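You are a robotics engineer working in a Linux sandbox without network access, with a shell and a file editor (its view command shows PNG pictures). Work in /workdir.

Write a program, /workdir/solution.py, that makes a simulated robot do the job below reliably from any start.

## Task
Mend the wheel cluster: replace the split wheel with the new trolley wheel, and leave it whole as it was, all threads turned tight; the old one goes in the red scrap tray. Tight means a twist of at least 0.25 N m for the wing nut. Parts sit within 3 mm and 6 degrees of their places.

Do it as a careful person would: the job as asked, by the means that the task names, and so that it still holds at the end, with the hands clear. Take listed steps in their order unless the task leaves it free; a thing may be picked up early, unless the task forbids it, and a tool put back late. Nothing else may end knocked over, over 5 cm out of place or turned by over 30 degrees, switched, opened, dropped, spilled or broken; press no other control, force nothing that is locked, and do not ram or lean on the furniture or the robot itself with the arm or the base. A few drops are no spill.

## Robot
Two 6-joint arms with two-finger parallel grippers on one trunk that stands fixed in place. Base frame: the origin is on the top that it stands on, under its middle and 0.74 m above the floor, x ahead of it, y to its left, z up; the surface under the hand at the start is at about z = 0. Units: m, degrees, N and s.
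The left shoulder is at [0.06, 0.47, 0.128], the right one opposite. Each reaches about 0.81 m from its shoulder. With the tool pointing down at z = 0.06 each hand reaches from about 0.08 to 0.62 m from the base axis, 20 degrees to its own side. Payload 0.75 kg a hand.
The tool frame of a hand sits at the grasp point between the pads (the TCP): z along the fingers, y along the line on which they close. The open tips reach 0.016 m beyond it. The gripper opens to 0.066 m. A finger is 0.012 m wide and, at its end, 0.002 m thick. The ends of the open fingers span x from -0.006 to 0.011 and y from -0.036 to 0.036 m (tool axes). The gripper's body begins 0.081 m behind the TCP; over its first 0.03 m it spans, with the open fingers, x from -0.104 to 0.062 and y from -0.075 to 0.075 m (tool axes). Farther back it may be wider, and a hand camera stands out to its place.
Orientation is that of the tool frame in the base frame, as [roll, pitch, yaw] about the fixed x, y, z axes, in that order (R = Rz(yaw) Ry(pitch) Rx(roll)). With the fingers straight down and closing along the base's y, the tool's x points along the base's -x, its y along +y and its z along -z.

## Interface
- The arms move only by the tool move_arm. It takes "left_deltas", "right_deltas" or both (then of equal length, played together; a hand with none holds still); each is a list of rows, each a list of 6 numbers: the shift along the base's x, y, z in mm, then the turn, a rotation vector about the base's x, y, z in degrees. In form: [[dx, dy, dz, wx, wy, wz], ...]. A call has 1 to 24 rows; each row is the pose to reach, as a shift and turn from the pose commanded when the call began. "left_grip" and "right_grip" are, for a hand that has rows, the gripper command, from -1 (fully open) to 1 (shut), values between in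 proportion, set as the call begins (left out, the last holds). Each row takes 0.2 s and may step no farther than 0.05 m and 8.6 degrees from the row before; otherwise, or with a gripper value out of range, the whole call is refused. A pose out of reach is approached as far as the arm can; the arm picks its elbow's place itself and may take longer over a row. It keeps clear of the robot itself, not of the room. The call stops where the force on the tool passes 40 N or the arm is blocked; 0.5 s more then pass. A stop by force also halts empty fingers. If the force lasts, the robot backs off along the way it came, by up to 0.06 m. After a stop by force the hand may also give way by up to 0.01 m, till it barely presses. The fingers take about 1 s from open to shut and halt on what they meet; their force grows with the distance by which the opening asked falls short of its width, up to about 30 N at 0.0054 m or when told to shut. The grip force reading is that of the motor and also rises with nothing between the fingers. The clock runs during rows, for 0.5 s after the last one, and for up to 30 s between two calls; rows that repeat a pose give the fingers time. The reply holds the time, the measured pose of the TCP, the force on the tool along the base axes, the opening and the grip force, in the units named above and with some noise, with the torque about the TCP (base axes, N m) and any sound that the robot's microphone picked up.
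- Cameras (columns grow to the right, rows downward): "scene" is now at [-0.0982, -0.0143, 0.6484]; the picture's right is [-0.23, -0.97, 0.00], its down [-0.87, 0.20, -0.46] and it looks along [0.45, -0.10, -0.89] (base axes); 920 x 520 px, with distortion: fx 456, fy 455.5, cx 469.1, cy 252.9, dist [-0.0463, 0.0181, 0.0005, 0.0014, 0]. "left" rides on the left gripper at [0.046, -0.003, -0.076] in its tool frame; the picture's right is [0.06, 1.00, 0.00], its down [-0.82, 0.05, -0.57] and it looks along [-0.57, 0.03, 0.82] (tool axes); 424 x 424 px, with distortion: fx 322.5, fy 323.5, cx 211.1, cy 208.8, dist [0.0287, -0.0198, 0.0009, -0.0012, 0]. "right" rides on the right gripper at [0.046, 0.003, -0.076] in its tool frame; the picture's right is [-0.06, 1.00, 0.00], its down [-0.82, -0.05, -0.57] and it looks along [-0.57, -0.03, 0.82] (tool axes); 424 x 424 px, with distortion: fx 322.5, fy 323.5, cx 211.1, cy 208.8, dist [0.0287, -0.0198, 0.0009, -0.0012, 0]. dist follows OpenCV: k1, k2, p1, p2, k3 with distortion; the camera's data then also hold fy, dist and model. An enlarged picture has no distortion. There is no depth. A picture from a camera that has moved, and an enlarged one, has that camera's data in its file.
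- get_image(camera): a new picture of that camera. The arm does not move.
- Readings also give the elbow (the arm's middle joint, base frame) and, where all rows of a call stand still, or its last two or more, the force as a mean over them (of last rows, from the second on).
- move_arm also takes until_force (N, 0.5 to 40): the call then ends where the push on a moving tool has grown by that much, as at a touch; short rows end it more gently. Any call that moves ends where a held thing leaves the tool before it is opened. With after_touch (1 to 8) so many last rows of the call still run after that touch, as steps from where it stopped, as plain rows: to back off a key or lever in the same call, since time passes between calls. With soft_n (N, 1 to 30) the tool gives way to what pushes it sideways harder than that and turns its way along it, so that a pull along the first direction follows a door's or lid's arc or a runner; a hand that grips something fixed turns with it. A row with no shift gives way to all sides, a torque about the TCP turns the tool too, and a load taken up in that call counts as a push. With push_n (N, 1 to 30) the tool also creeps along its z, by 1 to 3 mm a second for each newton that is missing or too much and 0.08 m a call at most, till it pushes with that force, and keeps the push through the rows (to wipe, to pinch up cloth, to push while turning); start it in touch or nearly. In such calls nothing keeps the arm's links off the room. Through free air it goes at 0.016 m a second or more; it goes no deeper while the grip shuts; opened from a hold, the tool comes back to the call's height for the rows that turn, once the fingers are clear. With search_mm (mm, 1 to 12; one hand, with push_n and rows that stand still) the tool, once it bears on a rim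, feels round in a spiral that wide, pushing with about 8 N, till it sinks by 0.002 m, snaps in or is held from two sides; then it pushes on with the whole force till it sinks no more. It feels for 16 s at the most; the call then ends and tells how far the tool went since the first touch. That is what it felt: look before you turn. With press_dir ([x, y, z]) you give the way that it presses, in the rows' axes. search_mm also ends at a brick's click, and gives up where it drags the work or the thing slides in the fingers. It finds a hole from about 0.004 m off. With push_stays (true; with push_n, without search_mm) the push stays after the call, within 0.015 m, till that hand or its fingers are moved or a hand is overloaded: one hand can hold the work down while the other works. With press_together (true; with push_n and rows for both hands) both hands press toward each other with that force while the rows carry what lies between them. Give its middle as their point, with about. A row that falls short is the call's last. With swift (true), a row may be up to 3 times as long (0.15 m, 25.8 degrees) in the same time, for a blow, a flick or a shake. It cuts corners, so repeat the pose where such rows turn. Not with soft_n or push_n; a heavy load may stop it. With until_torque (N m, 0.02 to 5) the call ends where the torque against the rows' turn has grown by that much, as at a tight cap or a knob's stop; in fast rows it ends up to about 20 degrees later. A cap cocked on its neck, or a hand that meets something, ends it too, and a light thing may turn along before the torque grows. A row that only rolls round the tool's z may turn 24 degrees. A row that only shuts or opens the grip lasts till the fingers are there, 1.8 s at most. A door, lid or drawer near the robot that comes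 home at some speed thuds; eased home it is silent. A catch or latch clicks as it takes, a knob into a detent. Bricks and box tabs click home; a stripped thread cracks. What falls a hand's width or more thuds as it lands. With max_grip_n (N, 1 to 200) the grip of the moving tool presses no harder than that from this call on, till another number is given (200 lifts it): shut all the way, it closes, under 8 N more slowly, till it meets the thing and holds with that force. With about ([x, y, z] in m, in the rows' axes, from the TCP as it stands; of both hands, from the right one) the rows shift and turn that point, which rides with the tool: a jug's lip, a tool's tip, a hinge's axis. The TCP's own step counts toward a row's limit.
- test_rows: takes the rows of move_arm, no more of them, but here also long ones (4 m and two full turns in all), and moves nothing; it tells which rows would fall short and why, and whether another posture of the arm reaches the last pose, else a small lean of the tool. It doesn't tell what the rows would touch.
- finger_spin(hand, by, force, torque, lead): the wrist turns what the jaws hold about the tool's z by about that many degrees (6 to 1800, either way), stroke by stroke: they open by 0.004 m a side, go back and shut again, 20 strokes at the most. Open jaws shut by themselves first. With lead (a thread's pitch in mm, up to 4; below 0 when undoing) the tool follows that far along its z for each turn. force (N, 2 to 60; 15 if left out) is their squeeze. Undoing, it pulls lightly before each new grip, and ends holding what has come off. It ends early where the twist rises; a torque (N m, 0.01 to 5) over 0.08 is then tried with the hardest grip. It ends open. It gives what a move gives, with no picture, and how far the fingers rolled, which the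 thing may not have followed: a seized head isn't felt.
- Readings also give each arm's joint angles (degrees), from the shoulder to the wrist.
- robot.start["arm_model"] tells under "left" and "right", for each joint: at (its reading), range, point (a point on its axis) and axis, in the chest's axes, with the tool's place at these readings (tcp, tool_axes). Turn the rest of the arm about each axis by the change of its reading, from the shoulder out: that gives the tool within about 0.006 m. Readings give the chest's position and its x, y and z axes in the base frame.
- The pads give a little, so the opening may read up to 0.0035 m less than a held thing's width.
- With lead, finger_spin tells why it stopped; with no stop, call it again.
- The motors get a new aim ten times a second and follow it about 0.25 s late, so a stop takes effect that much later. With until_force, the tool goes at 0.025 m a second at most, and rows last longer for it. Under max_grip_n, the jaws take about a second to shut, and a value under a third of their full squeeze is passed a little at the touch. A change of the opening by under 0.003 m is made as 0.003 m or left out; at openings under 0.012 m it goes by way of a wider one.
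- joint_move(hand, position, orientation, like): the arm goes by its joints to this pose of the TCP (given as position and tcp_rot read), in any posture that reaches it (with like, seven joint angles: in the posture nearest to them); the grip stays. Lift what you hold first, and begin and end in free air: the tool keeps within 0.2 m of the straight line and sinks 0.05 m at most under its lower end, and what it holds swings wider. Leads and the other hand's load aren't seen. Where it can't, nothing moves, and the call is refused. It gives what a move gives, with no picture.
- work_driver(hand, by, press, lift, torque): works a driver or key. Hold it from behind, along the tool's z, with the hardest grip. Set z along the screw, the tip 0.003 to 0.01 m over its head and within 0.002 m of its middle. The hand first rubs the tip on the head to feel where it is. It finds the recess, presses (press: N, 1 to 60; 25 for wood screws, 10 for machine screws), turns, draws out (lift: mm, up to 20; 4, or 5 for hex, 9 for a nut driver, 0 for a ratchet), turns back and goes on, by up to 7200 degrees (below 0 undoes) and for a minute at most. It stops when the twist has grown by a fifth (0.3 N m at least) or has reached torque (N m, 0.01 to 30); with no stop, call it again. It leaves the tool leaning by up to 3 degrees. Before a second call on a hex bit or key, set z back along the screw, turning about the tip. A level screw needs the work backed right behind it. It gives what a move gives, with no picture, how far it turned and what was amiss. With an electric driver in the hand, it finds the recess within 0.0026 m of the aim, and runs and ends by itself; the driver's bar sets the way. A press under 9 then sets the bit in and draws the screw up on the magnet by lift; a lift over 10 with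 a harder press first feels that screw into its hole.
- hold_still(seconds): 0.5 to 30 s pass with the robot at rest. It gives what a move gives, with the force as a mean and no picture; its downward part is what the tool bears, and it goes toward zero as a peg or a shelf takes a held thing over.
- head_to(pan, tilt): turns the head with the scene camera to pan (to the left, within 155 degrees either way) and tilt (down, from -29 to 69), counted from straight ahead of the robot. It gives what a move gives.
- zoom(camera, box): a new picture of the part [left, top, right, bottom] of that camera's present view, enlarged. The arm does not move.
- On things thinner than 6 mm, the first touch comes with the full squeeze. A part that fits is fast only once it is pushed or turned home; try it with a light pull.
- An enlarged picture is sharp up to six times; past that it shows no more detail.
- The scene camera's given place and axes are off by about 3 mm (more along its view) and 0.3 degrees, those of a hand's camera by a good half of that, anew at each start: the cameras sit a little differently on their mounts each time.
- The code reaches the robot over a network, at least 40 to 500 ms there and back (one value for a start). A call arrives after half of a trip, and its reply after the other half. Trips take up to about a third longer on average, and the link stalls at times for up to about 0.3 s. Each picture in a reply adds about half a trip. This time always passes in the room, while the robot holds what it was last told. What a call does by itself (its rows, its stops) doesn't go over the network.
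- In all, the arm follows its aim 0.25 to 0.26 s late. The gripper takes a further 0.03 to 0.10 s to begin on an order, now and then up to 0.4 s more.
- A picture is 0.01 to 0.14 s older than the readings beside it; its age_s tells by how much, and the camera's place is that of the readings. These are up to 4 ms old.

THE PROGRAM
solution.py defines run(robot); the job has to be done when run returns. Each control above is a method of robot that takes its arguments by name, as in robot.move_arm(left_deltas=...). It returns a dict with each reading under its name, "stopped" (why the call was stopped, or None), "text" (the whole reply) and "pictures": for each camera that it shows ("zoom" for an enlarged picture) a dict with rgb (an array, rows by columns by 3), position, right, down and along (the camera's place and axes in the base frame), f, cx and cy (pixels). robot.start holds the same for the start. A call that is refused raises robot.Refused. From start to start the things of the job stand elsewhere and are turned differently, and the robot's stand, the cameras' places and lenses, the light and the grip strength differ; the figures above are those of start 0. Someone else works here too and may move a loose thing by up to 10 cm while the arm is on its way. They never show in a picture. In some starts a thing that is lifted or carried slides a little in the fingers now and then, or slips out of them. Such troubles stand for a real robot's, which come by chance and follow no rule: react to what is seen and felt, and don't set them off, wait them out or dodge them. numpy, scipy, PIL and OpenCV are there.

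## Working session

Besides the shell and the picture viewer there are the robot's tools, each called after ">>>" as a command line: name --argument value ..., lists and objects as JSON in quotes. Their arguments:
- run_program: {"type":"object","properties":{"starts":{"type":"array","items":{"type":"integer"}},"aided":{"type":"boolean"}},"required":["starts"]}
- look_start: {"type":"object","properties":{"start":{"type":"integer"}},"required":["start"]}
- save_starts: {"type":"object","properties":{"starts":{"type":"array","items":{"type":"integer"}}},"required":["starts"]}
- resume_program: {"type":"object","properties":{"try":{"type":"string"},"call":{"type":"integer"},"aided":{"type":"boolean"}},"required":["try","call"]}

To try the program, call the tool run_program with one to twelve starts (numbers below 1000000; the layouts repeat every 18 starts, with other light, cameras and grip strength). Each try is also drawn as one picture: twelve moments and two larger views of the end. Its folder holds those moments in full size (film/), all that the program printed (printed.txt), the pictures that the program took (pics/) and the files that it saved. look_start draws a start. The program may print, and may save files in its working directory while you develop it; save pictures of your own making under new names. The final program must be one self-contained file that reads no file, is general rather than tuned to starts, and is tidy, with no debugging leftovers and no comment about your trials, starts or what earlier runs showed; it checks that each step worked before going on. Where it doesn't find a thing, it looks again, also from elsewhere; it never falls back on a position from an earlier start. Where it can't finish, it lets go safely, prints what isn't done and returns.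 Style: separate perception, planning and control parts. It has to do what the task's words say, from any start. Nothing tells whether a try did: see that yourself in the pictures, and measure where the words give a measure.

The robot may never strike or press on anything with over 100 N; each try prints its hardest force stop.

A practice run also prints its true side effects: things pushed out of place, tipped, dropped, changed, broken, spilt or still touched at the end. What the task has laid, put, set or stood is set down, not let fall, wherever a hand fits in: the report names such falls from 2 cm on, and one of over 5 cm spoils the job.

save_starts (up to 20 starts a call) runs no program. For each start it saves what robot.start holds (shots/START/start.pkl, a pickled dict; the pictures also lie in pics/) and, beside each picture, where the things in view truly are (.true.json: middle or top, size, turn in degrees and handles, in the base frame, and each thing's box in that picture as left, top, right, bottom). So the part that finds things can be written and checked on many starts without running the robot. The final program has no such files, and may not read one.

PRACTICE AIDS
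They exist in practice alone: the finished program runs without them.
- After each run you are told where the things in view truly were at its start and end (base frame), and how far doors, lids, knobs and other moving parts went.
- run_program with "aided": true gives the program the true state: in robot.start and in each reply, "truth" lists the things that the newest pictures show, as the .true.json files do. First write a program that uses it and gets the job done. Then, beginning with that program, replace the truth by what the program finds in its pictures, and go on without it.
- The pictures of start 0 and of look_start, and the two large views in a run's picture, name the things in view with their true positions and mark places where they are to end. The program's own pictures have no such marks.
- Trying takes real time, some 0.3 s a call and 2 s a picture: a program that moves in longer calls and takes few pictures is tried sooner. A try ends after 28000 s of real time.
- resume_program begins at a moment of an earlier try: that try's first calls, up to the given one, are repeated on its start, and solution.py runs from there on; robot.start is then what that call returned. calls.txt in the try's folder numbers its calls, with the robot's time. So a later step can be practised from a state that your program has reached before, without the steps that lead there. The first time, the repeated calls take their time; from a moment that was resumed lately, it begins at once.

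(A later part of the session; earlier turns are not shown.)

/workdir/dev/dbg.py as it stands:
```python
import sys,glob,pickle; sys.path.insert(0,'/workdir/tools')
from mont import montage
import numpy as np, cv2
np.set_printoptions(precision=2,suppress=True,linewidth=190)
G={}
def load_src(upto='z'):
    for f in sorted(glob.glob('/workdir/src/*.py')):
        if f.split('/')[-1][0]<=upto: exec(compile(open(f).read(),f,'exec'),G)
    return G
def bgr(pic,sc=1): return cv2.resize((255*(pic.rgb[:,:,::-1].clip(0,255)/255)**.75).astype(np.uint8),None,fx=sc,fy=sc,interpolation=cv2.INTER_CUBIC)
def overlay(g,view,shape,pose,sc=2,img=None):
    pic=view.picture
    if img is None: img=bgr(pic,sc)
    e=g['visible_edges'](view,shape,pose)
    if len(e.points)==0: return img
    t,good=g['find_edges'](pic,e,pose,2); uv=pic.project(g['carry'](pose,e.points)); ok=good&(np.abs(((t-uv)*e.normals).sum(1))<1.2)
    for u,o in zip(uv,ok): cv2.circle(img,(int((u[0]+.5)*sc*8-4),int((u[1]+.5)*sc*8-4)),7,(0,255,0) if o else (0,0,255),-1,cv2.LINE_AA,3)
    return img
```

```bash
cd /workdir; cat src/f_control.py; cat dev/tail.py; cat tools/build.py
```

```text
# ========================================================================= control

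class Link:
    """The robot's controls, with the latest readings kept at hand."""

    def __init__(self, robot):
        self.robot, self.readings = robot, robot.start

    def call(self, control, **arguments):
        try:
            reply = getattr(self.robot, control)(**arguments)
        except self.robot.Refused as refusal:
            raise Trouble(f"{control} was refused: {refusal}") from refusal
        if "left_position" in reply:
            self.readings = reply
        return reply

    def picture(self, camera, box=None):
        if box is None:
            return Picture(self.call("get_image", camera=camera)["pictures"][camera])
        return Picture(self.call("zoom", camera=camera, box=[int(v) for v in box])["pictures"]["zoom"])


class Arm:
    """Moves one hand to true poses, leading each joint by its sag and its friction."""

    STIFFNESS = np.array([2.2, 1.45, 2.9, 0.4, 1.9, 0.2])      # N m per degree
    SAG = np.array([2.7, 0.58])                                # degrees per metre of lever

    def __init__(self, link, hand):
        self.link, self.hand, self.side = link, hand, 1 if hand == "left" else -1
        start = link.robot.start
        self.chain = Chain(start, hand)
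        self.calibration = Calibration(self.chain, inv(self.read_pose) @ Picture(start["pictures"][hand]).pose)
        self.aim = self.read_pose           # the commanded pose
        self.adrift = True                  # the commanded pose is only roughly known
        self.bias = np.zeros(6)
        self.friction = np.array([0.14, 1.12, 0.45, 0.1, 0.11, 0.2])
        self.failures = []                  # poses that it did not get to
        self._joints = None, None

    # ---- state

    def reading(self, name):
        return np.array(self.link.readings[f"{self.hand}_{name}"])

    @property
    def read_pose(self):
        rotation = Rotation.from_euler("xyz", self.reading("tcp_rot"), degrees=True)
        return frame(rotation.as_matrix(), self.reading("position"))

    @property
    def joints(self):
        if self._joints[0] is not self.link.readings:
            rough = self.reading("joint angles")[self.chain.used]
            self._joints = self.link.readings, self.chain.solve(self.read_pose, rough)
        return self._joints[1]

    @property
    def tool(self):
        return self.calibration.tool(self.joints)

    @property
    def opening(self):
        return float(self.reading("opening"))

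    @property
    def twist(self):
        return float(self.reading("moment")[2])

    def look(self):
        """A picture from the hand's camera, placed by the calibration."""
        picture = self.link.picture(self.hand)
        picture.pose = self.tool @ self.calibration.mount
        return picture

    def fingers(self):
        return moved(finger_shape(self.opening), self.tool)

    def joints_for(self, goal):
        joints = self.joints.copy()
        swing = wrap(bearing(self.tool[:3, 3] - self.chain.shoulder) - bearing(goal[:3, 3] - self.chain.shoulder))
        joints[[0, 5]] += swing, swing + wrap(heading(goal) - heading(self.tool))
        joints = self.chain.solve(goal, joints, self.calibration.tool)
        joints[5] = wrap(joints[5])
        return joints

    def path(self, poses):
        """The joints for one pose after another, or None if one is out of reach."""
        path = [self.joints]
        for pose in poses:
            path.append(self.chain.solve(pose, path[-1], self.calibration.tool))
            beyond = (path[-1] < self.chain.limits[:, 0] + 1) | (path[-1] > self.chain.limits[:, 1] - 1)
            if beyond.any() or apart(pose, self.calibration.tool(path[-1]))[0] > MM:
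                return None
        return path[1:]

    # ---- commands

    def holding_aim(self, joints):
        """The joint command under which the arm rests at these joints."""
        sag = np.zeros(6)
        sag[1:3] = self.SAG * self.chain.levers(joints)
        return joints - sag + self.bias

    def anchor(self):
        """Give an absolute command, so that the commanded pose is known. In free air only."""
        aim = self.chain.pose(self.holding_aim(self.joints))
        angles = Rotation.from_matrix(aim[:3, :3]).as_euler("xyz", degrees=True)
        self.link.call("joint_move", hand=self.hand, position=aim[:3, 3].tolist(),
                       orientation=angles.tolist(), like=self.reading("joint angles").tolist())
        self.aim, self.adrift = aim, False

    def send(self, rows, opening=None, **options):
        """One call of move_arm. Returns why the arm was stopped, or None."""
        if opening is not None:
            options[f"{self.hand}_grip"] = float(np.clip(1 - 2 * opening / FULL_OPENING, -1, 1))
        options[f"{self.hand}_deltas"] = np.array(rows, float).tolist()
        stopped = self.link.call("move_arm", **options)["stopped"]
        if stopped:
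            self.aim, self.adrift = self.chain.pose(self.holding_aim(self.joints)), True
        return stopped

    def play(self, aims, opening=None):
        """Send commanded poses as rows, in as many rows and calls as it takes."""
        fine = []
        for before, aim in zip([self.aim] + aims, aims):
            distance, angle = apart(aim, before)
            count = int(max(distance / 0.045, angle / 8.3)) + 1
            fine += [between(before, aim, (i + 1) / count) for i in range(count)]
        while fine:
            rows = [gap(aim, self.aim) * np.repeat([1 / MM, 180 / np.pi], 3) for aim in fine[:24]]
            rows = list(itertools.takewhile(lambda row: norm(row[3:]) < 170, rows))
            stopped = self.send(rows, opening)
            if stopped:
                raise Trouble(stopped)
            self.aim, fine = fine[len(rows) - 1], fine[len(rows):]

    def follow(self, poses, opening=None, press=0.0, free=True):
        """Pass through true poses and end pressing down with so many newtons.

        free: the hand meets nothing, so that its lag tells of the joints' sag and friction.
        """
        path, before, lead, aims = self.path(poses), self.joints, np.zeros(6), []
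        if path is None:
            raise Trouble(f"the {self.hand} arm does not reach")
        for joints in path:
            lead = np.clip(lead + (joints - before) / 0.05, -1, 1)
            aims.append(self.holding_aim(joints) + lead * self.friction)
            before = joints
        push = self.chain.jacobian(before)[2] * -press / self.STIFFNESS
        aims += [aims[-1] + push] * 2 + [self.holding_aim(before) + push]
        self.play([self.chain.pose(aim) for aim in aims], opening)
        if free:
            error = np.clip(self.joints - before, -0.6, 0.6) * (np.abs(lead) == 1)
            self.bias -= 0.5 * error
            self.friction = np.maximum(self.friction - 0.15 * lead * error, 0.05)

    def move(self, goal, pace=0.02, **options):
        self.follow(straight(self.tool, goal, pace), **options)

    def settle(self, goal, within=0.5 * MM, pace=0.006):
        """Move, and correct until the tool is that near."""
        for _ in range(6):
            error = norm(gap(goal, self.tool)[:3] * [1, 1, 0.6])
            if error < within and apart(goal, self.tool)[1] < 1:
                return
            self.move(goal, pace)
        if error > within + 2 * MM:
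            raise Trouble(f"the {self.hand} hand stays {error / MM:.0f} mm off its goal")

    def slide(self, goal, press=0.0):
        """Take what is held up or down to goal, a little at a time. Returns whether it got there."""
        while True:
            way = goal[2, 3] - self.tool[2, 3]
            left = np.sign(way) * max(0, abs(way) - 0.010) * (abs(way) > 0.014)
            self.move(raised(goal, -left), 0.003, press=0 if left else press, free=False)
            short = np.sign(way) * (goal[2, 3] - left - self.tool[2, 3])
            if short > (2 * MM if press and not left else 5 * MM):
                return False
            if not left:
                return True

    def grip(self, opening):
        self.play([self.aim], opening)
        return self.opening

    def back_off(self):
        """Lift the hand clear after a stop, and make its commanded pose known again."""
        self.play([raised(self.aim, height) for height in (0.01, 0.02, 0.03)])
        self.anchor()

    def roll(self, angle, rise=0.0, wait=0, opening=None, **options):
        """Turn the last joint alone to an angle, after so many rows. Returns why it stopped."""
        turn = angle + self.bias[5] - self.chain.solve(self.aim, self.joints)[5]
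        count = int(abs(turn) / 22.5) + 1
        shares = np.r_[np.zeros(wait), np.arange(1, count + 1) / count]
        rows = [[0, 0, rise * share / MM, *(-self.aim[:3, 2] * turn * share)] for share in shares]
        stopped = self.send(rows, opening, **options)
        if not stopped:
            self.aim = raised(self.aim, rise) @ level(yaw=-turn)
        return stopped


Held = namedtuple("Held", "thing hold grip width")      # hold: the thing's pose in the tool's frame


class Hands:
    """Both arms: one at a time is out over the table while the other rests at the side."""

    def __init__(self, link, world):
        self.world, self.arms = world, [Arm(link, "left"), Arm(link, "right")]
        self.out, self.held = None, None

    @staticmethod
    def rest_pose(arm):
        return pointing_down((0.27, arm.side * 0.46, 0.29), 180)

    def clear_view(self):
        for arm in self.arms:
            arm.anchor()
            arm.move(pointing_down((0.27, arm.tool[1, 3], 0.28), 180), 0.035)
            arm.move(self.rest_pose(arm), 0.035)

    def rest(self):
        if self.out:
            self.travel(self.out, self.rest_pose(self.out))
        self.out = None

    def travel(self, arm, goal, opening=FULL_OPENING):
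        """Go over everything to goal, or to the lowest pose above it that has room to spare."""
        if self.out is not arm:
            self.rest()
        self.out = arm
        if arm.adrift:
            arm.back_off()
        if self.held:
            thing, hold, grip, _ = self.held
            arm.follow(plan_route(arm, self.world.relief(thing), goal, grip.width, load_points(thing.kind, hold)))
            self.check_hold()
        else:
            arm.follow(plan_route(arm, self.world.relief(), goal, opening, hand_points(0)[0]), opening)

    def shut(self, grip):
        """Close the fingers on a part. Returns their opening."""
        width = self.out.grip(0)
        if abs(width - grip.width) > 3.5 * MM:
            self.out.grip(grip.opening)
            raise Trouble(f"the fingers shut to {width / MM:.0f} mm")
        return width

    def check_hold(self):
        """Note where the held thing is now; raises Lost if it has left the fingers."""
        thing, hold, _, width = self.held
        thing.pose = self.out.tool @ hold
        if self.out.opening < 0.6 * width:
            self.held = None
            raise Lost("it slipped out of the fingers")

    def release(self):
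        self.check_hold()
        opening, self.held = self.held.grip.opening, None
        self.out.grip(opening)
        self.travel(self.out, self.out.tool, opening)
# ---------------- development logging
import sys, os, pickle, time, traceback, glob
sys.path.insert(0,'/workdir/dev')
from dbg import overlay, bgr
np.set_printoptions(precision=1,suppress=True,linewidth=200)
RESUME=None; HOOK=None
class D: n=0; t=0; truth=[]; f=None; depth=0; job=None; log=[]; lastfit=None
def dbg(*a): print('%4d %6.1f'%(D.n,D.t),' '*D.depth,*a,file=D.f,flush=True)
class Rec:
    def __init__(s,r): s.r=r; s.Refused=r.Refused; s.start=r.start
    def __getattr__(s,n):
        def f(**k):
            try: o=getattr(s.r,n)(**k)
            except s.Refused as e: dbg('REFUSED',n,e); raise
            D.n+=1; D.t=o.get('time',D.t); D.truth=o.get('truth',D.truth)
            D.log.append((D.n,n,k,{a:b for a,b in o.items() if a!='pictures'}))
            extra=[l for l in o['text'].split('\n') if l and not l.startswith(('left','right','chest','head','time','taken'))] if n in('move_arm','joint_move') else []
            if o.get('stopped') or extra: dbg('STOP' if o.get('stopped') else 'TEXT',n,o.get('stopped'),'' if extra==[o.get('stopped')] else extra)
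            return o
        return f
def pz(p): return 'None' if p is None else '(%.1f %.1f %.1f h%.1f l%.1f)'%(*(p[:3,3]*1000),heading(p),min(lean(p),180-lean(p)))
def tru(th):
    if th.pose is None: return ''
    nm={id(NUT):'wing nut',id(PLATE):'star plate',id(WHEEL):'trolley wheel',id(SPLIT_WHEEL):'split wheel',id(TRAY):'scrap tray'}[id(th.kind)]
    c=carry(th.pose,{'wing nut':(0,0,.01),'star plate':(-.015,0,.0105),'scrap tray':(0,0,.015)}.get(nm,(0,0,.014)))
    cl=[t for t in D.truth if t['name']==nm]
    if not cl: return ''
    fix=getattr(D,'fix',np.eye(4)); t=min(cl,key=lambda t:norm(carry(fix,t['centre'])-c))
    return 'truth-est %s yaw %s tilt %s'%((carry(fix,t['centre'])-c)*1000,t['yaw'],t['tilt'])
def hook(cls,name,after=None,enter=True):
    fn=getattr(cls,name)
    def w(self,*a,**k):
        ds=' '.join(x.hand if isinstance(x,Arm) else x.name if isinstance(x,Thing) else pz(x) if isinstance(x,np.ndarray) and x.shape==(4,4) else pz(x.pose) if isinstance(x,Place) else '%.1f'%x if isinstance(x,(int,float)) else '' for x in a)
        if enter: dbg(name,ds)
        D.depth+=enter
        try: r=fn(self,*a,**k)
        except Trouble as e:
            if not getattr(e,'told',0): dbg('!!',name,ds,type(e).__name__,e); e.told=1
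            raise
        finally: D.depth-=enter
        if after: dbg('' if enter else name+' '+ds,'->',after(self,r,*a))
        return r
    setattr(cls,name,w)
_locate,_refine=locate,refine
def save_ov(tag,views,shape,fit):
    im=[overlay(globals(),v,shape,fit.pose,sc=1.5 if v.picture.width<500 else 1) for v in views]
    cv2.imwrite('ov/%04d_%s.jpg'%(D.n,tag),np.hstack(im),[1,88])
def locate(views,shape,*a,**k):
    D.inloc=1; f=_locate(views,shape,*a,**k); D.inloc=0; D.k=getattr(D,'k',0)+1
    dbg('locate %.2f %d'%(f.support,f.count),pz(f.pose)); save_ov('loc%d'%D.k,views,shape,f); return f
def refine(views,shape,pose,*a,**k):
    f=_refine(views,shape,pose,*a,**k)
    if not getattr(D,'inloc',0): g=gap(f.pose,pose); dbg('cluster %.2f %d'%(f.support,f.count),g[:3]*1000,np.degrees(g[3:]).round(2).tolist()); save_ov('clu',views,shape,f)
    return f
def _fc(s,r):
    sp=[t for t in D.truth if t['name']=='star plate']
    if sp:
        C=level(*sp[0]['centre'][:2],0,sp[0]['yaw']+90)@level(.015); C[:2,3]=np.round(C[:2,3]/.005)*.005; D.fix=s.world.cluster@inv(C)
    return pz(s.world.cluster),r
hook(Eyes,'find_cluster',_fc); hook(Eyes,'find',lambda s,r,t:pz(t.pose)+tru(t)); hook(Eyes,'examine')
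hook(Eyes,'track',lambda s,r,a,t:pz(t.pose)+tru(t),False)
hook(Eyes,'track_held',lambda s,r,a:'hold '+pz(s.hands.held.hold)+' '+pz(s.hands.held.thing.pose)+tru(s.hands.held.thing),False)
hook(Hands,'travel',lambda s,r,a,*x:pz(a.tool),False); hook(Hands,'shut',lambda s,r,g:'%.1f'%(r*1000),False); hook(Hands,'release')
hook(Arm,'settle',lambda s,r,g,*x:'%s'%(gap(g,s.tool)[:3]*1000),False); hook(Arm,'slide',lambda s,r,g,*x:'%s %s F %s'%(r,gap(g,s.tool)[:3]*1000,s.reading('contact_force')),False); hook(Arm,'back_off',lambda s,r:pz(s.tool),False)
for _n in 'pick put unscrew screw_down'.split(): hook(Job,_n)
hook(Job,'turn',lambda s,r,a,n,x:'%s j6 %.1f M %.2f open %.1f z %.1f F %s %s'%(r,a.joints[5],a.twist,a.opening*1000,a.tool[2,3]*1000,a.reading('contact_force'),tru(n)),False)
def state(job):
    return dict(things=[{k:v for k,v in vars(t).items() if k!='kind'} for t in job.world.things],cluster=job.world.cluster,clutter=job.world.clutter,axle=job.axle,hc=job.eyes.head_correction,fix=getattr(D,'fix',np.eye(4)),
        out=job.hands.out and job.hands.out.hand,split=getattr(job.world,'split_stud',0),loosened=[n.name for n in job.loosened],
        held=job.hands.held and (job.hands.held.thing.name,job.hands.held.hold,tuple(job.hands.held.grip),job.hands.held.width),
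        arms=[dict(own={k:getattr(a,k) for k in('aim','adrift','bias','friction')},cal={k:v for k,v in vars(a.calibration).items() if k!='chain'}) for a in job.hands.arms])
def restore(job,s):
    for t,d in zip(job.world.things,s['things']): vars(t).update(d)
    job.world.set_cluster(s['cluster'],s['split']); job.world.clutter=s['clutter']; job.axle=s['axle']; job.eyes.head_correction=s['hc']; D.fix=s['fix']
    for a,d in zip(job.hands.arms,s['arms']):
        vars(a).update(d['own']); vars(a.calibration).update(d['cal'])
        if a.hand==s['out']: job.hands.out=a
    by={t.name:t for t in job.world.things}; job.loosened={by[n] for n in s['loosened']}
    if s['held']: job.hands.held=Held(by[s['held'][0]],s['held'][1],Grip(*s['held'][2]),s['held'][3])
_run=run; _steps=Job.steps; _init=Job.__init__
def _steps2(job):
    D.job=job; st=_steps(job)
    def wrapped(i,what,action):
        def f():
            if i: pickle.dump(dict(state(job),step=i,start=D.start),open('state/%d.pkl'%D.n,'wb'))
            dbg('==',what); return action()
        return f
    st=[(w,t,wrapped(i,w,a)) for i,(w,t,a) in enumerate(st)]
    if RESUME: restore(job,D.state); job.eyes.link.readings=D.now; st=st[D.state['step']:]
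    return HOOK(job,st) if HOOK else st
Job.steps=_steps2
def run(robot):
    os.makedirs('ov',exist_ok=True); os.makedirs('state',exist_ok=True); D.f=open('dbg.txt','w'); rb=Rec(robot); t0=time.time()
    if RESUME:
        D.state=pickle.load(open('/workdir/runs/%s/state/%d.pkl'%RESUME,'rb')); D.now=robot.start; rb.start=D.state['start']; D.n=RESUME[1]
    D.start=rb.start
    try: _run(rb)
    except Exception: traceback.print_exc(file=D.f); raise
    finally: dbg('END real %.0f cpu %.0f'%(time.time()-t0,time.process_time())); pickle.dump(D.log,open('log.pkl','wb'))
import glob,sys
src=''.join(open(f).read() for f in sorted(glob.glob('/workdir/src/*.py')))
if len(sys.argv)>1 and sys.argv[1]=='final': out=src
else: out=src+'\n\n'+open('/workdir/dev/tail.py').read()+''.join('\n'+open(f'/workdir/dev/{a}.py').read() if not '=' in a else '\n'+a+'\n' for a in sys.argv[1:])
compile(out,'s','exec'); open('/workdir/solution.py','w').write(out); print(len(src.split('\n')),'lines')
```

```bash
cd /workdir; cat src/g_job.py
```

```text
# ========================================================================= the job

class Eyes:
    """Takes the pictures that it needs, and keeps the world's poses up to date."""

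    HEAD_POSES = ((0, 62), (30, 58), (-30, 58), (0, 45))
    SURE = 0.55                     # the share of a shape's edges that has to be seen

    def __init__(self, link, hands, world):
        self.link, self.hands, self.world = link, hands, world
        self.head_correction = np.eye(4)

    def overview(self, box=None):
        picture = self.link.picture("scene", box)
        picture.pose = self.head_correction @ picture.pose
        return picture

    def overviews(self):
        self.hands.rest()
        for pan, tilt in self.HEAD_POSES:
            self.link.call("head_to", pan=pan, tilt=tilt)
            yield self.overview()

    def enlarged(self, picture, point, radius):
        half = max(45, 2.6 * radius * picture.scale_at(point))
        size = np.array([picture.width, picture.height])
        middle = np.clip(picture.project(point), half, size - half)
        return self.overview([*(middle - half), *(middle + half)])

    def search(self, picture, kind, near=None, fingers=()):
        """The best fit of a kind of thing at the patches of its colour, or None."""
        known, relief, fits = [*fingers, *self.world.solids()], self.world.relief(), []
        points = [relief.meet(picture, patch, kind.middle) for patch in colour_patches(picture, kind, known)[:12]]
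        points = [point for point in points if point is not None]
        if near is not None:
            points = [point for point in points if norm((point - near)[:2]) < 0.2] or points
        for point in points[:6]:
            close = picture if fingers or not kind.grips else self.enlarged(picture, point, kind.radius)
            view = self.world.view(close, None, point[2] - kind.middle + 0.01, fingers)
            fits.append(identify([view], kind, point, 0.012 + 0.3 * kind.radius))
            if fits[-1].support > 0.78:
                break
        return max((fit for fit in fits if fit.support > self.SURE and fit.count > 25), key=merit, default=None)

    def find_cluster(self):
        """Fix the world's frame by the cluster. Returns the stud of the split wheel."""
        for picture in self.overviews():
            fit = self.search(picture, CLUSTER)
            if fit:
                cluster = level(*fit.pose[:2, 3], 0, heading(fit.pose))
                split_stud = darkest_wheel(picture, fit.pose)
                self.head_correction = cluster @ inv(fit.pose)
                self.world.set_cluster(cluster, split_stud)
                return split_stud
        raise Trouble("the cluster is not to be seen")

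    def find(self, thing):
        """Look for a thing with the head's camera, and then with a hand's all round its last place."""
        near = None if thing.pose is None else thing.middle
        thing.lost, thing.fitted = True, False
        fits = (self.search(picture, thing.kind, near) for picture in self.overviews())
        fit = next(filter(None, itertools.chain(fits, self.search_by_hand(thing.kind, near))), None)
        if fit is None:
            raise Trouble(f"the {thing.name} is not to be seen")
        thing.pose, thing.lost = fit.pose, False
        if near is not None and thing.kind.grips:
            self.examine(thing)
        elif lean(thing.pose) < 10:
            thing.pose = raised(upright(thing.pose), -thing.pose[2, 3])

    def search_by_hand(self, kind, near):
        for point in ([] if near is None else [near * [1, 1, 0]]) + [self.world.cluster[:3, 3]]:
            arm = self.nearest_arm(point)
            for pose in viewpoints(arm, self.world, point, 0.17)[:6]:
                self.hands.travel(arm, pose)
                yield self.search(arm.look(), kind, near, arm.fingers())

    def examine(self, thing):
        """Measure how a thing lies, from several sides."""
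        arm, views = self.nearest_arm(thing.middle), []
        for pose in viewpoints(arm, self.world, thing.middle, 0.055 + thing.kind.radius)[:3]:
            self.hands.travel(arm, pose)
            views.append(self.world.view(self.look(arm, thing), thing, thing.pose[2, 3] + 0.005, arm.fingers()))
        if views:
            fit = max(identify(views, thing.kind, thing.middle, 0.012),
                      locate(views, thing.kind.shape, [thing.pose], spread(8, 15), 0.012, 2, 12), key=merit)
            if fit.support < self.SURE:
                raise Lost("it does not look the same from near by")
            thing.pose = upright(fit.pose) if lean(fit.pose) < 4 else fit.pose
            thing.fitted = self.world.on_stud(thing)

    def map_clutter(self):
        self.world.clutter = clutter_heights(next(self.overviews()), self.world.solids())

    def nearest_arm(self, point):
        return self.calibrated(min(self.hands.arms, key=lambda arm: norm(point - arm.chain.shoulder)))

    def cluster_shape(self, without=None):
        return moved(self.world.solids(without), inv(self.world.cluster))

    def calibrated(self, arm):
        """The arm, once it has seen its fingers and, from three sides, the cluster."""
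        calibration, cluster = arm.calibration, self.world.cluster
        if len(calibration.views) >= 3:
            return arm
        for pose in viewpoints(arm, self.world, cluster[:3, 3] + [0, 0, 0.05], 0.10):
            self.hands.travel(arm, raised(pose, 0 if calibration.views else 0.015))
            picture = arm.look()
            if not calibration.finger_views:
                fit = locate([View(picture, [], [])], finger_shape(arm.opening), [arm.tool], spread(2, 0.3), 0.006)
                if fit.support > 0.4:
                    calibration.add_fingers(inv(picture.pose) @ fit.pose, fit.covariance)
                    picture.pose = arm.tool @ calibration.mount
            guesses = [cluster @ level(yaw=turn) for turn in (0, -6, 6)]
            fit = locate([View(picture, arm.fingers(), [])], self.cluster_shape(), guesses, spread(20, 5), 0.045, 4, 10)
            if fit.support > self.SURE and fit.count > 120:
                calibration.add_view(arm.joints, inv(picture.pose) @ fit.pose, fit.covariance, cluster)
            if len(calibration.views) >= 3:
                return arm
        raise Trouble(f"the {arm.hand} hand's camera does not make out the cluster")

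    def look(self, arm, subject):
        """A picture from a hand; over the board, the arm's pose is corrected by what it shows."""
        picture, cluster = arm.look(), self.world.cluster
        if self.world.over_board(subject.pose):
            before = arm.calibration.correction
            fit = refine([View(picture, arm.fingers(), [])], self.cluster_shape(), cluster,
                         before @ cluster, spread(1.5, 0.25))
            if fit.support > self.SURE and fit.count > 60:
                arm.calibration.correction = cluster @ inv(fit.pose) @ before
                picture.pose = arm.tool @ arm.calibration.mount
        return picture

    def track(self, arm, thing):
        """Measure a thing that should lie under the hand."""
        kind, level_now = thing.kind, lean(thing.pose) < 4
        view = self.world.view(self.look(arm, thing), thing, thing.pose[2, 3], arm.fingers())
        turns = np.arange(-kind.period / 2, kind.period / 2, 15) if level_now and kind.period else [0]
        sigma = spread((1, 1, 2), (1, 1, 10)) if thing.fitted else spread((10, 10, 2.5), (2, 2, 10))
        fit = locate([view], kind.shape, [thing.pose @ level(yaw=turn) for turn in turns], sigma,
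                     0.005 if thing.fitted else 0.02, 4)
        if fit.support < self.SURE or fit.count < 25:
            raise Lost("it is not where it was")
        thing.pose = upright(fit.pose) if lean(fit.pose) < 4 else fit.pose

    def track_held(self, arm):
        """Measure how the held thing sits in the fingers."""
        self.hands.check_hold()
        thing, hold = self.hands.held[:2]
        picture = self.look(arm, thing)
        view = View(picture, arm.fingers(), self.world.solids(thing))
        guesses = [arm.tool @ pitched(angle) @ hold for angle in (0, -10, 10)]
        fit = locate([view], thing.kind.shape, guesses[:1], spread(3, 4), 0.006)
        if fit.support < 0.7:
            fit = max(fit, locate([view], thing.kind.shape, guesses, spread(5, 8), 0.012, 4, 12), key=merit)
        if fit.support > 0.45:
            self.hands.held = self.hands.held._replace(hold=inv(arm.tool) @ fit.pose)
        self.hands.check_hold()


class Job:
    TIGHT_TWIST = 0.5               # N m as read: twice what is asked, as the joints' friction is in it
    STROKES = 5                     # half turns between two looks at a nut

    def __init__(self, robot):
        self.world, link = World(), Link(robot)
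        self.hands = Hands(link, self.world)
        self.eyes = Eyes(link, self.hands, self.world)
        self.nuts = [self.world.add(f"wing nut {index + 1}", NUT) for index in range(3)]
        self.plate = self.world.add("star plate", PLATE)
        self.split_wheel = self.world.add("split wheel", SPLIT_WHEEL)
        self.new_wheel = self.world.add("new wheel", WHEEL)
        self.tray = self.world.add("scrap tray", TRAY)
        self.axle, self.loosened = None, set()

    def steps(self):
        """(what, the thing that it is about, an action that says whether it is done)"""
        return [
            ("find the parts", None, self.survey),
            *((f"take off {nut.name}", nut, partial(self.take_off, nut)) for nut in self.nuts),
            ("take off the star plate", self.plate, partial(self.lay_down, self.plate)),
            ("put the split wheel in the scrap tray", self.split_wheel, self.scrap),
            ("fit the new wheel", self.new_wheel, self.fit_wheel),
            ("put the star plate back", self.plate, self.fit_plate),
            *((f"tighten {nut.name}", nut, partial(self.fasten, index)) for index, nut in enumerate(self.nuts)),
        ]

    # ---- the steps

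    def survey(self):
        self.hands.clear_view()
        split_stud = self.eyes.find_cluster()
        cluster = self.world.cluster
        self.axle = cluster @ stud_frame(split_stud, WHEEL_SEAT)
        self.split_wheel.fit_at(self.axle)
        self.plate.fit_at(raised(cluster, PLATE_SEAT))
        for index, nut in enumerate(self.nuts):
            nut.fit_at(level(*(cluster @ stud_frame(index, NUT_SEAT))[:3, 3], heading(cluster)))
        self.eyes.find(self.tray)
        self.eyes.find(self.new_wheel)
        self.eyes.map_clutter()
        return True

    def take_off(self, nut):
        if nut.fitted and nut not in self.loosened:
            self.unscrew(nut)
            return False
        try:
            return self.lay_down(nut)
        except Stuck:
            self.loosened.discard(nut)
            raise

    def lay_down(self, thing):
        if self.hands.held or not self.world.stands_free(thing):
            self.bring(thing, None)
        return self.world.stands_free(thing)

    def scrap(self):
        self.bring(self.split_wheel, Place(raised(self.tray.pose, TRAY_FLOOR), None))
        self.eyes.find(self.tray)
        inside = (inv(self.tray.pose) @ self.split_wheel.pose)[:3, 3]
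        return np.abs(inside[:2]).max() < TRAY_INSIDE - 0.02 and lean(self.split_wheel.pose) < 10

    def fit_wheel(self):
        self.bring(self.new_wheel, Place(self.axle, STUD_TOP))
        return self.new_wheel.fitted

    def fit_plate(self):
        self.bring(self.plate, Place(raised(self.world.cluster, PLATE_SEAT), STUD_TOP))
        return self.plate.fitted

    def fasten(self, index):
        if self.nuts[index].fitted:
            return self.screw_down(self.nuts[index])
        self.bring(self.nuts[index], Place(self.world.cluster @ stud_frame(index, THREAD_TOP), STUD_TOP))
        return False

    # ---- carrying

    def bring(self, thing, place):
        """Take a thing to a place, or else to the bare table, from where that is easier."""
        if not self.hands.held:
            self.pick(self.eyes.calibrated(self.arm_for(thing, place)), thing)
        arm = self.hands.out
        self.eyes.track_held(arm)
        if place is None or self.placing(place).pose is None or place.entry and self.misses(thing):
            near = thing.middle if place is None else place.pose[:3, 3]
            places = free_places(arm, self.world, thing, near)[:150:3]
            place = next((spot for spot in places if self.placing(spot).cost < 2 + lean(thing.pose) / 6), None)
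            if place is None:
                raise Trouble("there is no room on the table")
        self.put(arm, place)

    def misses(self, thing):
        """Whether a fresh grip is due, as the thing has twice failed to go on in this one."""
        return thing.misses >= 2

    def arm_for(self, thing, place):
        def cost(arm):
            grasp = plan_grasp(arm, self.world, thing)
            total = grasp.cost + 0.3 * (arm is not self.hands.out)
            if place and grasp.pose is not None:
                hold = inv(grasp.pose) @ thing.pose
                total += min(30, plan_place(arm, self.world, thing, hold, grasp.grip, place).cost)
            return total + 3 * norm((thing.middle - arm.chain.shoulder)[:2])

        return min(self.hands.arms, key=cost)

    def placing(self, place):
        return plan_place(self.hands.out, self.world, *self.hands.held[:3], place)

    def reach(self, arm, thing, planner):
        """Hover over a thing, measure it, and take the open fingers down round it."""
        plan = planner()
        for _ in range(4):
            if plan.pose is None:
                break
            try:
                self.hands.travel(arm, plan.pose, plan.grip.opening)
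                self.eyes.track(arm, thing)
                before, plan = plan, planner()
                if plan.grip is before.grip and np.less(apart(plan.pose, before.pose), (0.006, 12)).all():
                    arm.settle(raised(plan.pose, min(0.025, arm.tool[2, 3] - plan.pose[2, 3])), MM)
                    arm.settle(plan.pose)
                    return plan
            except Trouble as trouble:
                if not isinstance(trouble, Lost):
                    arm.failures.append(plan.pose)
                raise
        raise Lost("the hand finds no way to grip it")

    def pick(self, arm, thing):
        grip = self.reach(arm, thing, partial(plan_grasp, arm, self.world, thing)).grip
        width = self.hands.shut(grip)
        hold = inv(arm.tool) @ thing.pose
        hold[1, 3] -= carry(hold, [0, 0, grip.height])[1]
        self.hands.held, thing.misses = Held(thing, hold, grip, width), 0
        lift = max(0.012, STUD_TOP + 0.005 - thing.pose[2, 3] if thing.fitted else 0)
        start = arm.tool
        if not arm.slide(raised(start, lift)):
            arm.move(start, 0.003, free=False)
            self.hands.release()
            raise Stuck("it does not come off")
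        thing.fitted = False
        self.hands.check_hold()

    def put(self, arm, place):
        thing = self.hands.held.thing
        goal = self.aim(arm, place, None)
        for shift in ((0, 0), (1, 0), (-0.5, 0.9), (-0.5, -0.9)) if place.entry else ():
            over = place.entry + 0.004 - place.pose[2, 3]
            arm.settle(raised(goal, over), MM)
            goal = self.aim(arm, place, goal)
            arm.settle(level(*np.multiply(shift, MM), over) @ goal, 0.35 * MM)
            if arm.slide(level(*np.multiply(shift, MM)) @ goal, press=1.5):
                break
            arm.slide(raised(goal, over))
            thing.misses += 0.5
        else:
            if place.entry:
                raise Trouble("it does not go on")
            if not arm.slide(raised(goal, -MM), press=1.0) and arm.tool[2, 3] > goal[2, 3] + 0.005:
                self.world.taken.append(place.pose[:3, 3])
                raise Trouble("something lies in its way")
        self.hands.release()
        self.eyes.track(arm, thing)
        if place.entry and norm((thing.pose - place.pose)[:3, 3]) < 2.5 * MM and lean(thing.pose) < 6:
            thing.fitted = True

    def aim(self, arm, place, goal):
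        """The tool's goal for a place, as planned from a look over it."""
        for _ in range(3):
            if goal is None:
                goal = self.placing(place).pose
                if goal is None:
                    break
                self.hands.travel(arm, goal)
            self.eyes.track_held(arm)
            before, goal = goal, self.placing(place).pose
            if goal is not None and np.less(apart(goal, before), (0.008, 8)).all():
                return goal
            goal = None
        raise Trouble("the hand finds no way to set it down")

    # ---- turning

    def strokes(self, nut, sense):
        """Grip a nut's wings again and again; yields the arm and the last joint's end of the sweep.

        The caller turns the nut each time; sense is 1 to undo it and -1 to do it up.
        """
        arm = self.eyes.nearest_arm(nut.middle)
        middle = sweep_middle(arm, self.world, nut)
        self.reach(arm, nut, partial(plan_turning_grip, nut, middle, sense))
        end = arm.joints[5] + 90 * sense - wrap(heading(arm.tool) - middle)
        for stroke in range(self.STROKES):
            if stroke:
                arm.roll(arm.joints[5] - 180 * sense, wait=4, opening=WING_TIPS.opening)
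            self.hands.shut(WING_TIPS)
            yield arm, end

    def turn(self, arm, nut, angle, **options):
        """Turn a gripped nut till the last joint is at an angle. Returns whether that was cut short."""
        start = arm.joints[5]
        height = nut.pose[2, 3]
        rise = np.clip(height + THREAD_PITCH * (angle - start) / 360, NUT_SEAT - MM, max(height, THREAD_TOP)) - height
        stopped = arm.roll(angle + np.sign(angle - start), rise, **options)
        turned = arm.joints[5] - start
        nut.pose = nut.pose @ level(z=rise * min(1, abs(turned) / max(abs(angle - start), 1)), yaw=turned)
        if arm.opening < WING_TIPS.width - 4 * MM:
            raise Trouble("the fingers slipped off its wings")
        return bool(stopped)

    def let_go(self, arm):
        arm.grip(WING_TIPS.opening)
        self.hands.travel(arm, arm.tool, WING_TIPS.opening)

    def unscrew(self, nut):
        left = None
        for arm, end in self.strokes(nut, 1):
            if left is None:
                left = 360 * max(1, (THREAD_TOP + MM - nut.pose[2, 3]) / THREAD_PITCH)
            left -= end - arm.joints[5]
            if self.turn(arm, nut, end):
                raise Trouble("it does not turn")
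            if left <= 0:
                self.loosened.add(nut)
                break
        self.let_go(arm)

    def screw_down(self, nut):
        """Some strokes on a nut. Returns whether it is tight and seen to sit on the plate."""
        tight, idle = False, [0.1]
        for arm, end in self.strokes(nut, -1):
            if len(idle) == 1 and nut.pose[2, 3] > THREAD_TOP - MM:
                arm.move(arm.tool, press=1.5, free=False)
            snug = nut.snug or self.turn(arm, nut, end, until_torque=0.2)
            wanted = self.TIGHT_TWIST + max(0, np.median(idle) - 0.1)
            while (snug or arm.twist > wanted - 0.25) and arm.twist < wanted and arm.joints[5] > end - 10:
                self.turn(arm, nut, arm.joints[5] - 4)
            tight, nut.snug = arm.twist >= wanted, arm.twist > wanted - 0.25
            if tight:
                break
            idle.append(arm.twist)
        self.let_go(arm)
        if tight:
            self.eyes.track(arm, nut)
            if nut.pose[2, 3] > NUT_SEAT + 1.5 * MM:
                nut.snug = False
                self.unscrew(nut)
                raise Trouble("it went tight above the plate")
        return tight

    # ---- keeping on

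    def persist(self, thing, action):
        """Repeat an action until it is done, and see to what goes wrong on the way."""
        setbacks = 0
        for _ in range(24):
            try:
                if thing and thing.lost:
                    self.eyes.find(thing)
                if action():
                    return
            except Trouble as trouble:
                setbacks += 1
                if thing is None or setbacks > 8:
                    raise
                print(f"  {thing.name}: {trouble}")
                self.steady(thing, trouble)
        raise Trouble("it does not get any further")

    def steady(self, thing, trouble):
        """After a setback: find out what the hand still holds, and open it if that is nothing."""
        if self.hands.held:
            try:
                return self.hands.check_hold()
            except Lost as loss:
                trouble = loss
        thing.lost |= isinstance(trouble, Lost)
        if self.hands.out and self.hands.out.opening < WING_TIPS.opening - 0.008:
            self.hands.out.grip(WING_TIPS.opening)

    def finish(self):
        """Set down what is still held, and take the hands away."""
        if self.hands.held:
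            self.persist(self.hands.held.thing, lambda: not self.hands.held or self.lay_down(self.hands.held.thing))
        self.hands.rest()


def run(robot):
    job = Job(robot)
    steps = job.steps()
    try:
        while steps:
            job.persist(*steps[0][1:])
            print(f"Done: {steps.pop(0)[0]}.")
    except Trouble as trouble:
        print(f"Stopped: {trouble}. Not done: {'; '.join(step[0] for step in steps)}.")
    try:
        job.finish()
    except Trouble as trouble:
        print(f"The hands are not clear: {trouble}.")
```

```bash
cd /workdir; python3 tools/build.py
```

```text
1737 lines
```

>>> run_program --starts '[0]' --aided true

```text
start 0: the program ran to its end; ended at 272 s after 128 calls; force stops 0; side effects: none; picture: runs/013_start0/film.png
truly, at the start (base frame, m): trolley wheel middle [0.27, 0.013, 0.047], turned -90.0 degrees; trolley wheel middle [0.27, 0.117, 0.047], turned -90.0 degrees; trolley wheel middle [0.184, -0.106, 0.014], turned 33.0 degrees; star plate middle [0.225, 0.065, 0.073], turned -90.0 degrees; wing nut middle [0.27, 0.013, 0.075], turned -90.0 degrees; wing nut middle [0.27, 0.117, 0.075], turned -90.0 degrees; wing nut middle [0.18, 0.065, 0.075], turned -90.0 degrees; split wheel middle [0.18, 0.065, 0.047], turned -90.0 degrees; red scrap tray top [0.181, -0.294, 0.004], turned -98.0 degrees; wheel cluster leaflet middle [0.459, -0.04, 0.133], turned -99.0 degrees; scrap tray middle [0.181, -0.294, 0.015], turned -98.0 degrees
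truly, at the end (base frame, m): trolley wheel middle [0.27, 0.013, 0.047], turned -90.0 degrees; trolley wheel middle [0.27, 0.117, 0.047], turned -90.0 degrees; trolley wheel middle [0.184, -0.106, 0.014], turned 33.0 degrees; star plate middle [0.225, 0.065, 0.073], turned -90.0 degrees; wing nut middle [0.27, 0.013, 0.075], turned -90.0 degrees; wing nut middle [0.27, 0.117, 0.075], turned -90.0 degrees; wing nut middle [0.071, -0.01, 0.008], turned -83.0 degrees; split wheel middle [0.18, 0.065, 0.047], turned -90.0 degrees; red scrap tray top [0.181, -0.294, 0.004], turned -98.0 degrees; scrap tray middle [0.181, -0.294, 0.015], turned -98.0 degrees
Done: find the parts.
  wing nut 1: the fingers shut to 0 mm
  wing nut 1: it is not where it was
  wing nut 1: there is no clear way for the hand
  wing nut 1: the hand finds no way to grip it
  wing nut 1: the hand finds no way to grip it
  wing nut 1: the hand finds no way to grip it
  wing nut 1: the hand finds no way to grip it
  wing nut 1: the hand finds no way to grip it
Stopped: the hand finds no way to grip it. Not done: take off wing nut 1; take off wing nut 2; take off wing nut 3; take off the star plate; put the split wheel in the scrap tray; fit the new wheel; put the star plate back; tighten wing nut 1; tighten wing nut 2; tighten wing nut 3.
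```

```bash
cd /workdir; cut -c1-220 runs/013_start0/dbg.txt | head -170
```

```text
   0    0.0  == find the parts
   6   11.8  find_cluster 
   8   13.1   locate 0.86 307 (241.7 71.5 -0.5 h-0.0 l0.4)
   8   13.1   -> ('(241.7 71.5 0.0 h-0.0 l0.0)', 0)
   8   13.1  find scrap tray
  10   15.8   locate 0.98 64 (185.3 -290.0 -6.3 h-8.1 l0.1)
  10   15.8   -> (185.3 -290.0 0.0 h-8.1 l0.0)truth-est [-2.6  2.5  0. ] yaw -98.0 tilt 0
  10   15.8  find new wheel
  13   17.4   locate 0.84 245 (186.6 -99.6 -2.3 h-151.5 l1.3)
  13   17.4   -> (186.6 -99.6 0.0 h-151.5 l0.0)truth-est [-0.9  0.1 -0. ] yaw 33.0 tilt 0
  15   21.1  == take off wing nut 1
  15   21.1  unscrew wing nut 1
  17   28.6   travel left (293.7 101.5 165.0 h30.0 l0.0) -> (292.7 102.9 162.5 h29.9 l0.5)
  18   28.6   locate 0.92 209 (293.0 102.6 162.1 h29.8 l0.2)
  18   28.6   locate 0.94 475 (236.9 74.4 0.7 h-1.4 l1.5)
  19   33.9   travel left (211.7 123.5 150.0 h120.0 l0.0) -> (211.8 123.9 150.6 h119.8 l0.1)
  20   33.9   locate 0.96 462 (241.7 72.7 -1.3 h-0.0 l0.6)
  21   39.1   travel left (189.8 41.5 150.0 h-150.0 l0.0) -> (190.2 42.2 150.5 h-149.9 l0.1)
  22   39.1   locate 0.97 457 (242.3 71.7 -0.1 h0.0 l0.1)
  23   42.8   travel left (181.7 71.5 85.0 h180.0 l0.0) 0.1 -> (184.0 72.1 116.8 h-179.9 l0.5)
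  24   42.8   cluster 0.92 479 [ 0.2 -0.2  0.1] [-0.08, -0.28, 0.0]
  24   42.8   locate 1.00 66 (181.4 71.5 65.2 h-0.0 l0.5)
  24   42.8   track left wing nut 1 -> (181.4 71.5 65.2 h0.0 l0.0)truth-est [ 0.3  0.  -0.2] yaw -90.0 tilt 0
  25   45.0   settle (181.4 71.5 110.2 h-180.0 l0.0) 0.0 -> [-0.1  0.2  0.2]
  27   48.8   settle (181.4 71.5 85.2 h-180.0 l0.0) -> [-0.2  0.2  0. ]
  28   50.0   shut  -> 36.0
  29   51.0   turn left wing nut 1 86.1 -> False j6 86.5 M -0.07 open 36.0 z 85.4 F [ 0.7 -3.2 -0.3] truth-est [ 0.3  0.  -0.3] yaw -75.0 tilt 0
  31   55.5   shut  -> 36.2
  32   58.0   turn left wing nut 1 86.1 -> False j6 85.9 M -0.08 open 36.0 z 86.0 F [ 0.2 -1.3 -0.5] truth-est [0.3 0.  0.1] yaw 105.0 tilt 0
  34   62.5   shut  -> 36.0
  35   64.9   turn left wing nut 1 86.1 -> False j6 86.0 M -0.05 open 36.0 z 86.6 F [-0.5  1.5  0.4] truth-est [ 0.3  0.  -0.5] yaw -75.0 tilt 0
  37   69.5   shut  -> 36.0
  38   72.0   turn left wing nut 1 86.1 -> False j6 86.0 M -0.05 open 36.0 z 87.2 F [-0.3  1.3  0.4] truth-est [ 0.3  0.  -0.1] yaw 105.0 tilt 0
  40   76.5   shut  -> 36.0
  41   78.9   turn left wing nut 1 86.1 -> False j6 86.1 M -0.09 open 35.9 z 87.7 F [ 0.4 -2.3 -0.8] truth-est [0.3 0.  0.3] yaw -74.0 tilt 0
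  43   82.3   travel left (181.3 71.4 87.7 h-164.2 l0.2) 0.1 -> (181.6 72.1 118.2 h-164.3 l0.1)
  43   82.3  == take off wing nut 1
  43   82.3  unscrew wing nut 1
  45   90.0   travel left (181.4 71.5 87.7 h14.6 l0.0) 0.1 -> (181.4 70.0 118.4 h14.3 l0.1)
  46   90.0   cluster 0.93 264 [-0.5 -0.2 -0.5] [0.01, 0.17, 0.04]
  46   90.0   locate 0.95 62 (182.1 71.7 67.7 h16.1 l0.3)
  46   90.0   track left wing nut 1 -> (182.1 71.7 67.7 h16.1 l0.0)truth-est [-0.4 -0.1  0.3] yaw -74.0 tilt 0
  47   92.1   settle (182.1 71.7 112.7 h16.1 l0.0) 0.0 -> [ 0.2  0.3 -0. ]
  50   97.3   settle (182.1 71.7 87.7 h16.1 l0.0) -> [ 0.2 -0.1  0.7]
  51   98.3   shut  -> 35.2
  52  100.6   turn left wing nut 1 86.0 -> False j6 86.0 M -0.06 open 35.0 z 87.2 F [ 1.3 -2.9  0.7] truth-est [-0.4 -0.1 -0.3] yaw 105.0 tilt 0
  54  105.5   shut  -> 35.0
  55  108.1   turn left wing nut 1 86.0 -> False j6 86.4 M -0.11 open 35.0 z 87.9 F [-0.6 -3.7  0.1] truth-est [-0.4 -0.1  0. ] yaw -74.0 tilt 0
  57  112.8   shut  -> 35.2
  58  115.3   turn left wing nut 1 86.0 -> False j6 85.9 M -0.06 open 35.0 z 88.7 F [ 1.4 -3.9  0.4] truth-est [-0.4 -0.1 -0.6] yaw 105.0 tilt 0
  60  120.0   shut  -> 35.0
  61  122.4   turn left wing nut 1 86.0 -> False j6 86.0 M -0.06 open 35.0 z 89.3 F [-0.5 -2.   0.4] truth-est [-0.4 -0.1 -0.2] yaw -75.0 tilt 0
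  63  126.9   shut  -> 35.2
  64  129.3   turn left wing nut 1 86.0 -> False j6 86.1 M -0.07 open 35.0 z 89.6 F [ 1.5 -4.4  0.7] truth-est [-0.4 -0.1  0.2] yaw 105.0 tilt 0
  66  133.1   travel left (181.8 71.6 89.6 h-164.7 l0.1) 0.1 -> (182.1 72.0 123.1 h-164.7 l0.1)
  66  133.1  == take off wing nut 1
  66  133.1  unscrew wing nut 1
  68  140.8   travel left (182.1 71.7 90.8 h14.0 l0.0) 0.1 -> (182.7 70.7 121.2 h14.0 l0.1)
  69  140.8   cluster 0.92 250 [ 0.2  0.2 -0.1] [0.05, 0.05, 0.0]
  69  140.8   locate 0.95 63 (182.2 71.7 71.3 h-164.3 l0.2)
  69  140.8   track left wing nut 1 -> (182.2 71.7 71.3 h-164.3 l0.0)truth-est [-0.5 -0.1 -0.3] yaw 106.0 tilt 0
  70  142.9   settle (182.2 71.7 116.3 h15.7 l0.0) 0.0 -> [0.  0.5 0. ]
  71  145.2   settle (182.2 71.7 91.3 h15.7 l0.0) -> [-0.2  0.1  0.4]
  72  146.3   shut  -> 35.5
  73  148.8   turn left wing nut 1 85.9 -> False j6 86.6 M -0.03 open 35.0 z 90.8 F [-0.2 -0.7 -4.5] truth-est [-0.5 -0.1 -1. ] yaw -74.0 tilt 0
  75  153.9   shut  -> 35.0
  76  156.6   turn left wing nut 1 85.9 -> False j6 86.5 M -0.06 open 35.0 z 91.3 F [-0.7 -2.2  0.1] truth-est [-0.5 -0.1 -0.6] yaw 105.0 tilt 0
  78  161.5   shut  -> 35.0
  79  164.2   turn left wing nut 1 85.9 -> False j6 86.7 M -0.05 open 35.0 z 91.8 F [-1.  -0.4 -0.2] truth-est [-0.5 -0.1  0. ] yaw -75.0 tilt 0
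  81  168.9   shut  -> 34.7
  82  171.3   turn left wing nut 1 85.9 -> False j6 86.6 M 0.03 open 34.7 z 92.4 F [ 0.4 -4.9  0.7] truth-est [-0.5 -0.1  1. ] yaw 105.0 tilt 1
  84  176.5   shut  -> 34.3
  85  179.1   turn left wing nut 1 85.9 -> False j6 86.5 M -0.03 open 34.3 z 92.8 F [0.3 1.1 0.5] truth-est [ 1.5 -0.1  3. ] yaw -75.0 tilt 2
  87  182.6   travel left (182.5 71.2 92.9 h-164.0 l0.0) 0.1 -> (182.9 71.2 123.2 h-164.0 l0.1)
  87  182.6  == take off wing nut 1
  87  182.6  pick left wing nut 1
  88  184.9   travel left (184.1 72.2 93.0 h-165.3 l0.0) 0.1 -> (184.3 72.5 122.7 h-165.1 l0.1)
  89  184.9   cluster 0.94 449 [0.1 0.1 0.5] [0.11, -0.06, -0.03]
  89  184.9   locate 0.67 44 (183.6 70.5 75.8 h12.4 l1.7)
  89  184.9   track left wing nut 1 -> (183.6 70.5 75.8 h12.4 l0.0)truth-est [ 2.2 -0.  -1.8] yaw -76.0 tilt 10
  91  188.6   settle (185.5 71.0 120.8 h-167.6 l0.0) 0.0 -> [ 0.  -0.4 -0.2]
  92  191.0   settle (185.5 71.0 95.8 h-167.6 l0.0) -> [-0.3  0.2  0.2]
  94  193.9   !! shut  Trouble the fingers shut to 0 mm
  94  193.9  == take off wing nut 1
  94  193.9  pick left wing nut 1
  95  196.4   travel left (185.5 71.0 95.8 h-167.6 l0.0) 0.1 -> (185.6 72.5 125.0 h-167.6 l0.2)
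  96  196.4   cluster 0.96 454 [0.1 0.  0.2] [-0.05, -0.04, -0.1]
  96  196.4   locate 0.13 8 (183.2 70.6 75.5 h-35.7 l0.2)
  96  196.4   !! track left wing nut 1 Lost it is not where it was
  96  196.4  find wing nut 1
  98  203.9   travel left (270.0 460.0 290.0 h180.0 l0.0) -> (273.9 460.3 288.5 h-179.9 l0.3)
 101  205.0   locate 0.97 105 (61.4 -5.1 8.7 h-67.5 l84.2)
 101  205.0   examine wing nut 1
 103  217.1    travel right (172.8 37.6 165.0 h165.0 l0.0) -> (172.3 35.2 172.8 h165.0 l0.7)
 104  217.1    locate 0.72 161 (171.0 34.7 171.2 h165.0 l0.3)
 104  217.1    locate 0.96 400 (233.2 74.9 1.7 h-0.9 l2.1)
 105  222.5    travel right (226.2 13.6 150.0 h-105.0 l0.0) -> (226.5 14.7 145.9 h-105.1 l0.2)
 106  222.5    locate 0.97 500 (241.8 70.5 -0.5 h-0.1 l0.4)
 106  222.5    !! travel right (275.6 3.2 150.0 h-15.0 l0.0) Trouble there is no clear way for the hand
 106  222.5  == take off wing nut 1
 106  222.5  pick left wing nut 1
 106  222.5   !! pick left wing nut 1 Lost the hand finds no way to grip it
 106  222.5  find wing nut 1
 108  233.1   travel right (270.0 -460.0 290.0 h180.0 l0.0) -> (272.1 -460.4 286.4 h179.9 l1.1)
 111  234.2   locate 0.97 104 (61.4 -5.1 8.8 h-67.4 l84.2)
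 111  234.2   examine wing nut 1
 113  246.3    travel right (172.8 37.6 150.0 h165.0 l0.0) -> (171.7 36.0 155.7 h165.1 l0.3)
 114  246.3    locate 0.97 418 (241.5 71.9 0.1 h0.1 l0.0)
 114  246.3   -> (61.4 -5.1 8.8 h-67.4 l84.2)truth-est [ 1.5  0.3 -1.9] yaw -83.0 tilt 90
 114  246.3  == take off wing nut 1
 114  246.3  pick left wing nut 1
 114  246.3   !! pick left wing nut 1 Lost the hand finds no way to grip it
 114  246.3  find wing nut 1
 116  255.6   travel right (270.0 -460.0 290.0 h180.0 l0.0) -> (271.4 -459.9 287.8 h-179.9 l0.5)
 119  256.8   locate 0.97 105 (61.5 -5.2 8.3 h-67.0 l84.1)
 119  256.8   examine wing nut 1
 119  256.8   -> (61.5 -5.2 8.3 h-67.0 l84.1)truth-est [ 1.3  0.3 -1.4] yaw -83.0 tilt 90
 119  256.8  == take off wing nut 1
 119  256.8  pick left wing nut 1
 119  256.8   !! pick left wing nut 1 Lost the hand finds no way to grip it
 119  256.8  find wing nut 1
 122  262.6   locate 0.97 105 (61.4 -5.1 8.7 h-67.5 l84.2)
 122  262.6   examine wing nut 1
 122  262.6   -> (61.4 -5.1 8.7 h-67.5 l84.2)truth-est [ 1.5  0.3 -1.7] yaw -83.0 tilt 90
 122  262.6  == take off wing nut 1
 122  262.6  pick left wing nut 1
 122  262.6   !! pick left wing nut 1 Lost the hand finds no way to grip it
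 122  262.6  find wing nut 1
 125  267.2   locate 0.96 104 (61.6 -5.1 8.2 h-66.8 l84.0)
 125  267.2   examine wing nut 1
 125  267.2   -> (61.6 -5.1 8.2 h-66.8 l84.0)truth-est [ 1.3  0.3 -1.2] yaw -83.0 tilt 90
 125  267.2  == take off wing nut 1
 125  267.2  pick left wing nut 1
 125  267.2   !! pick left wing nut 1 Lost the hand finds no way to grip it
 125  267.2  find wing nut 1
 128  271.3   locate 0.97 105 (61.3 -5.1 8.9 h-67.4 l84.1)
 128  271.3   examine wing nut 1
 128  271.3   -> (61.3 -5.1 8.9 h-67.4 l84.1)truth-est [ 1.5  0.3 -2. ] yaw -83.0 tilt 90
 128  271.3  == take off wing nut 1
 128  271.3  pick left wing nut 1
 128  271.3   !! pick left wing nut 1 Lost the hand finds no way to grip it
 128  271.3  END real 310 cpu 38
```

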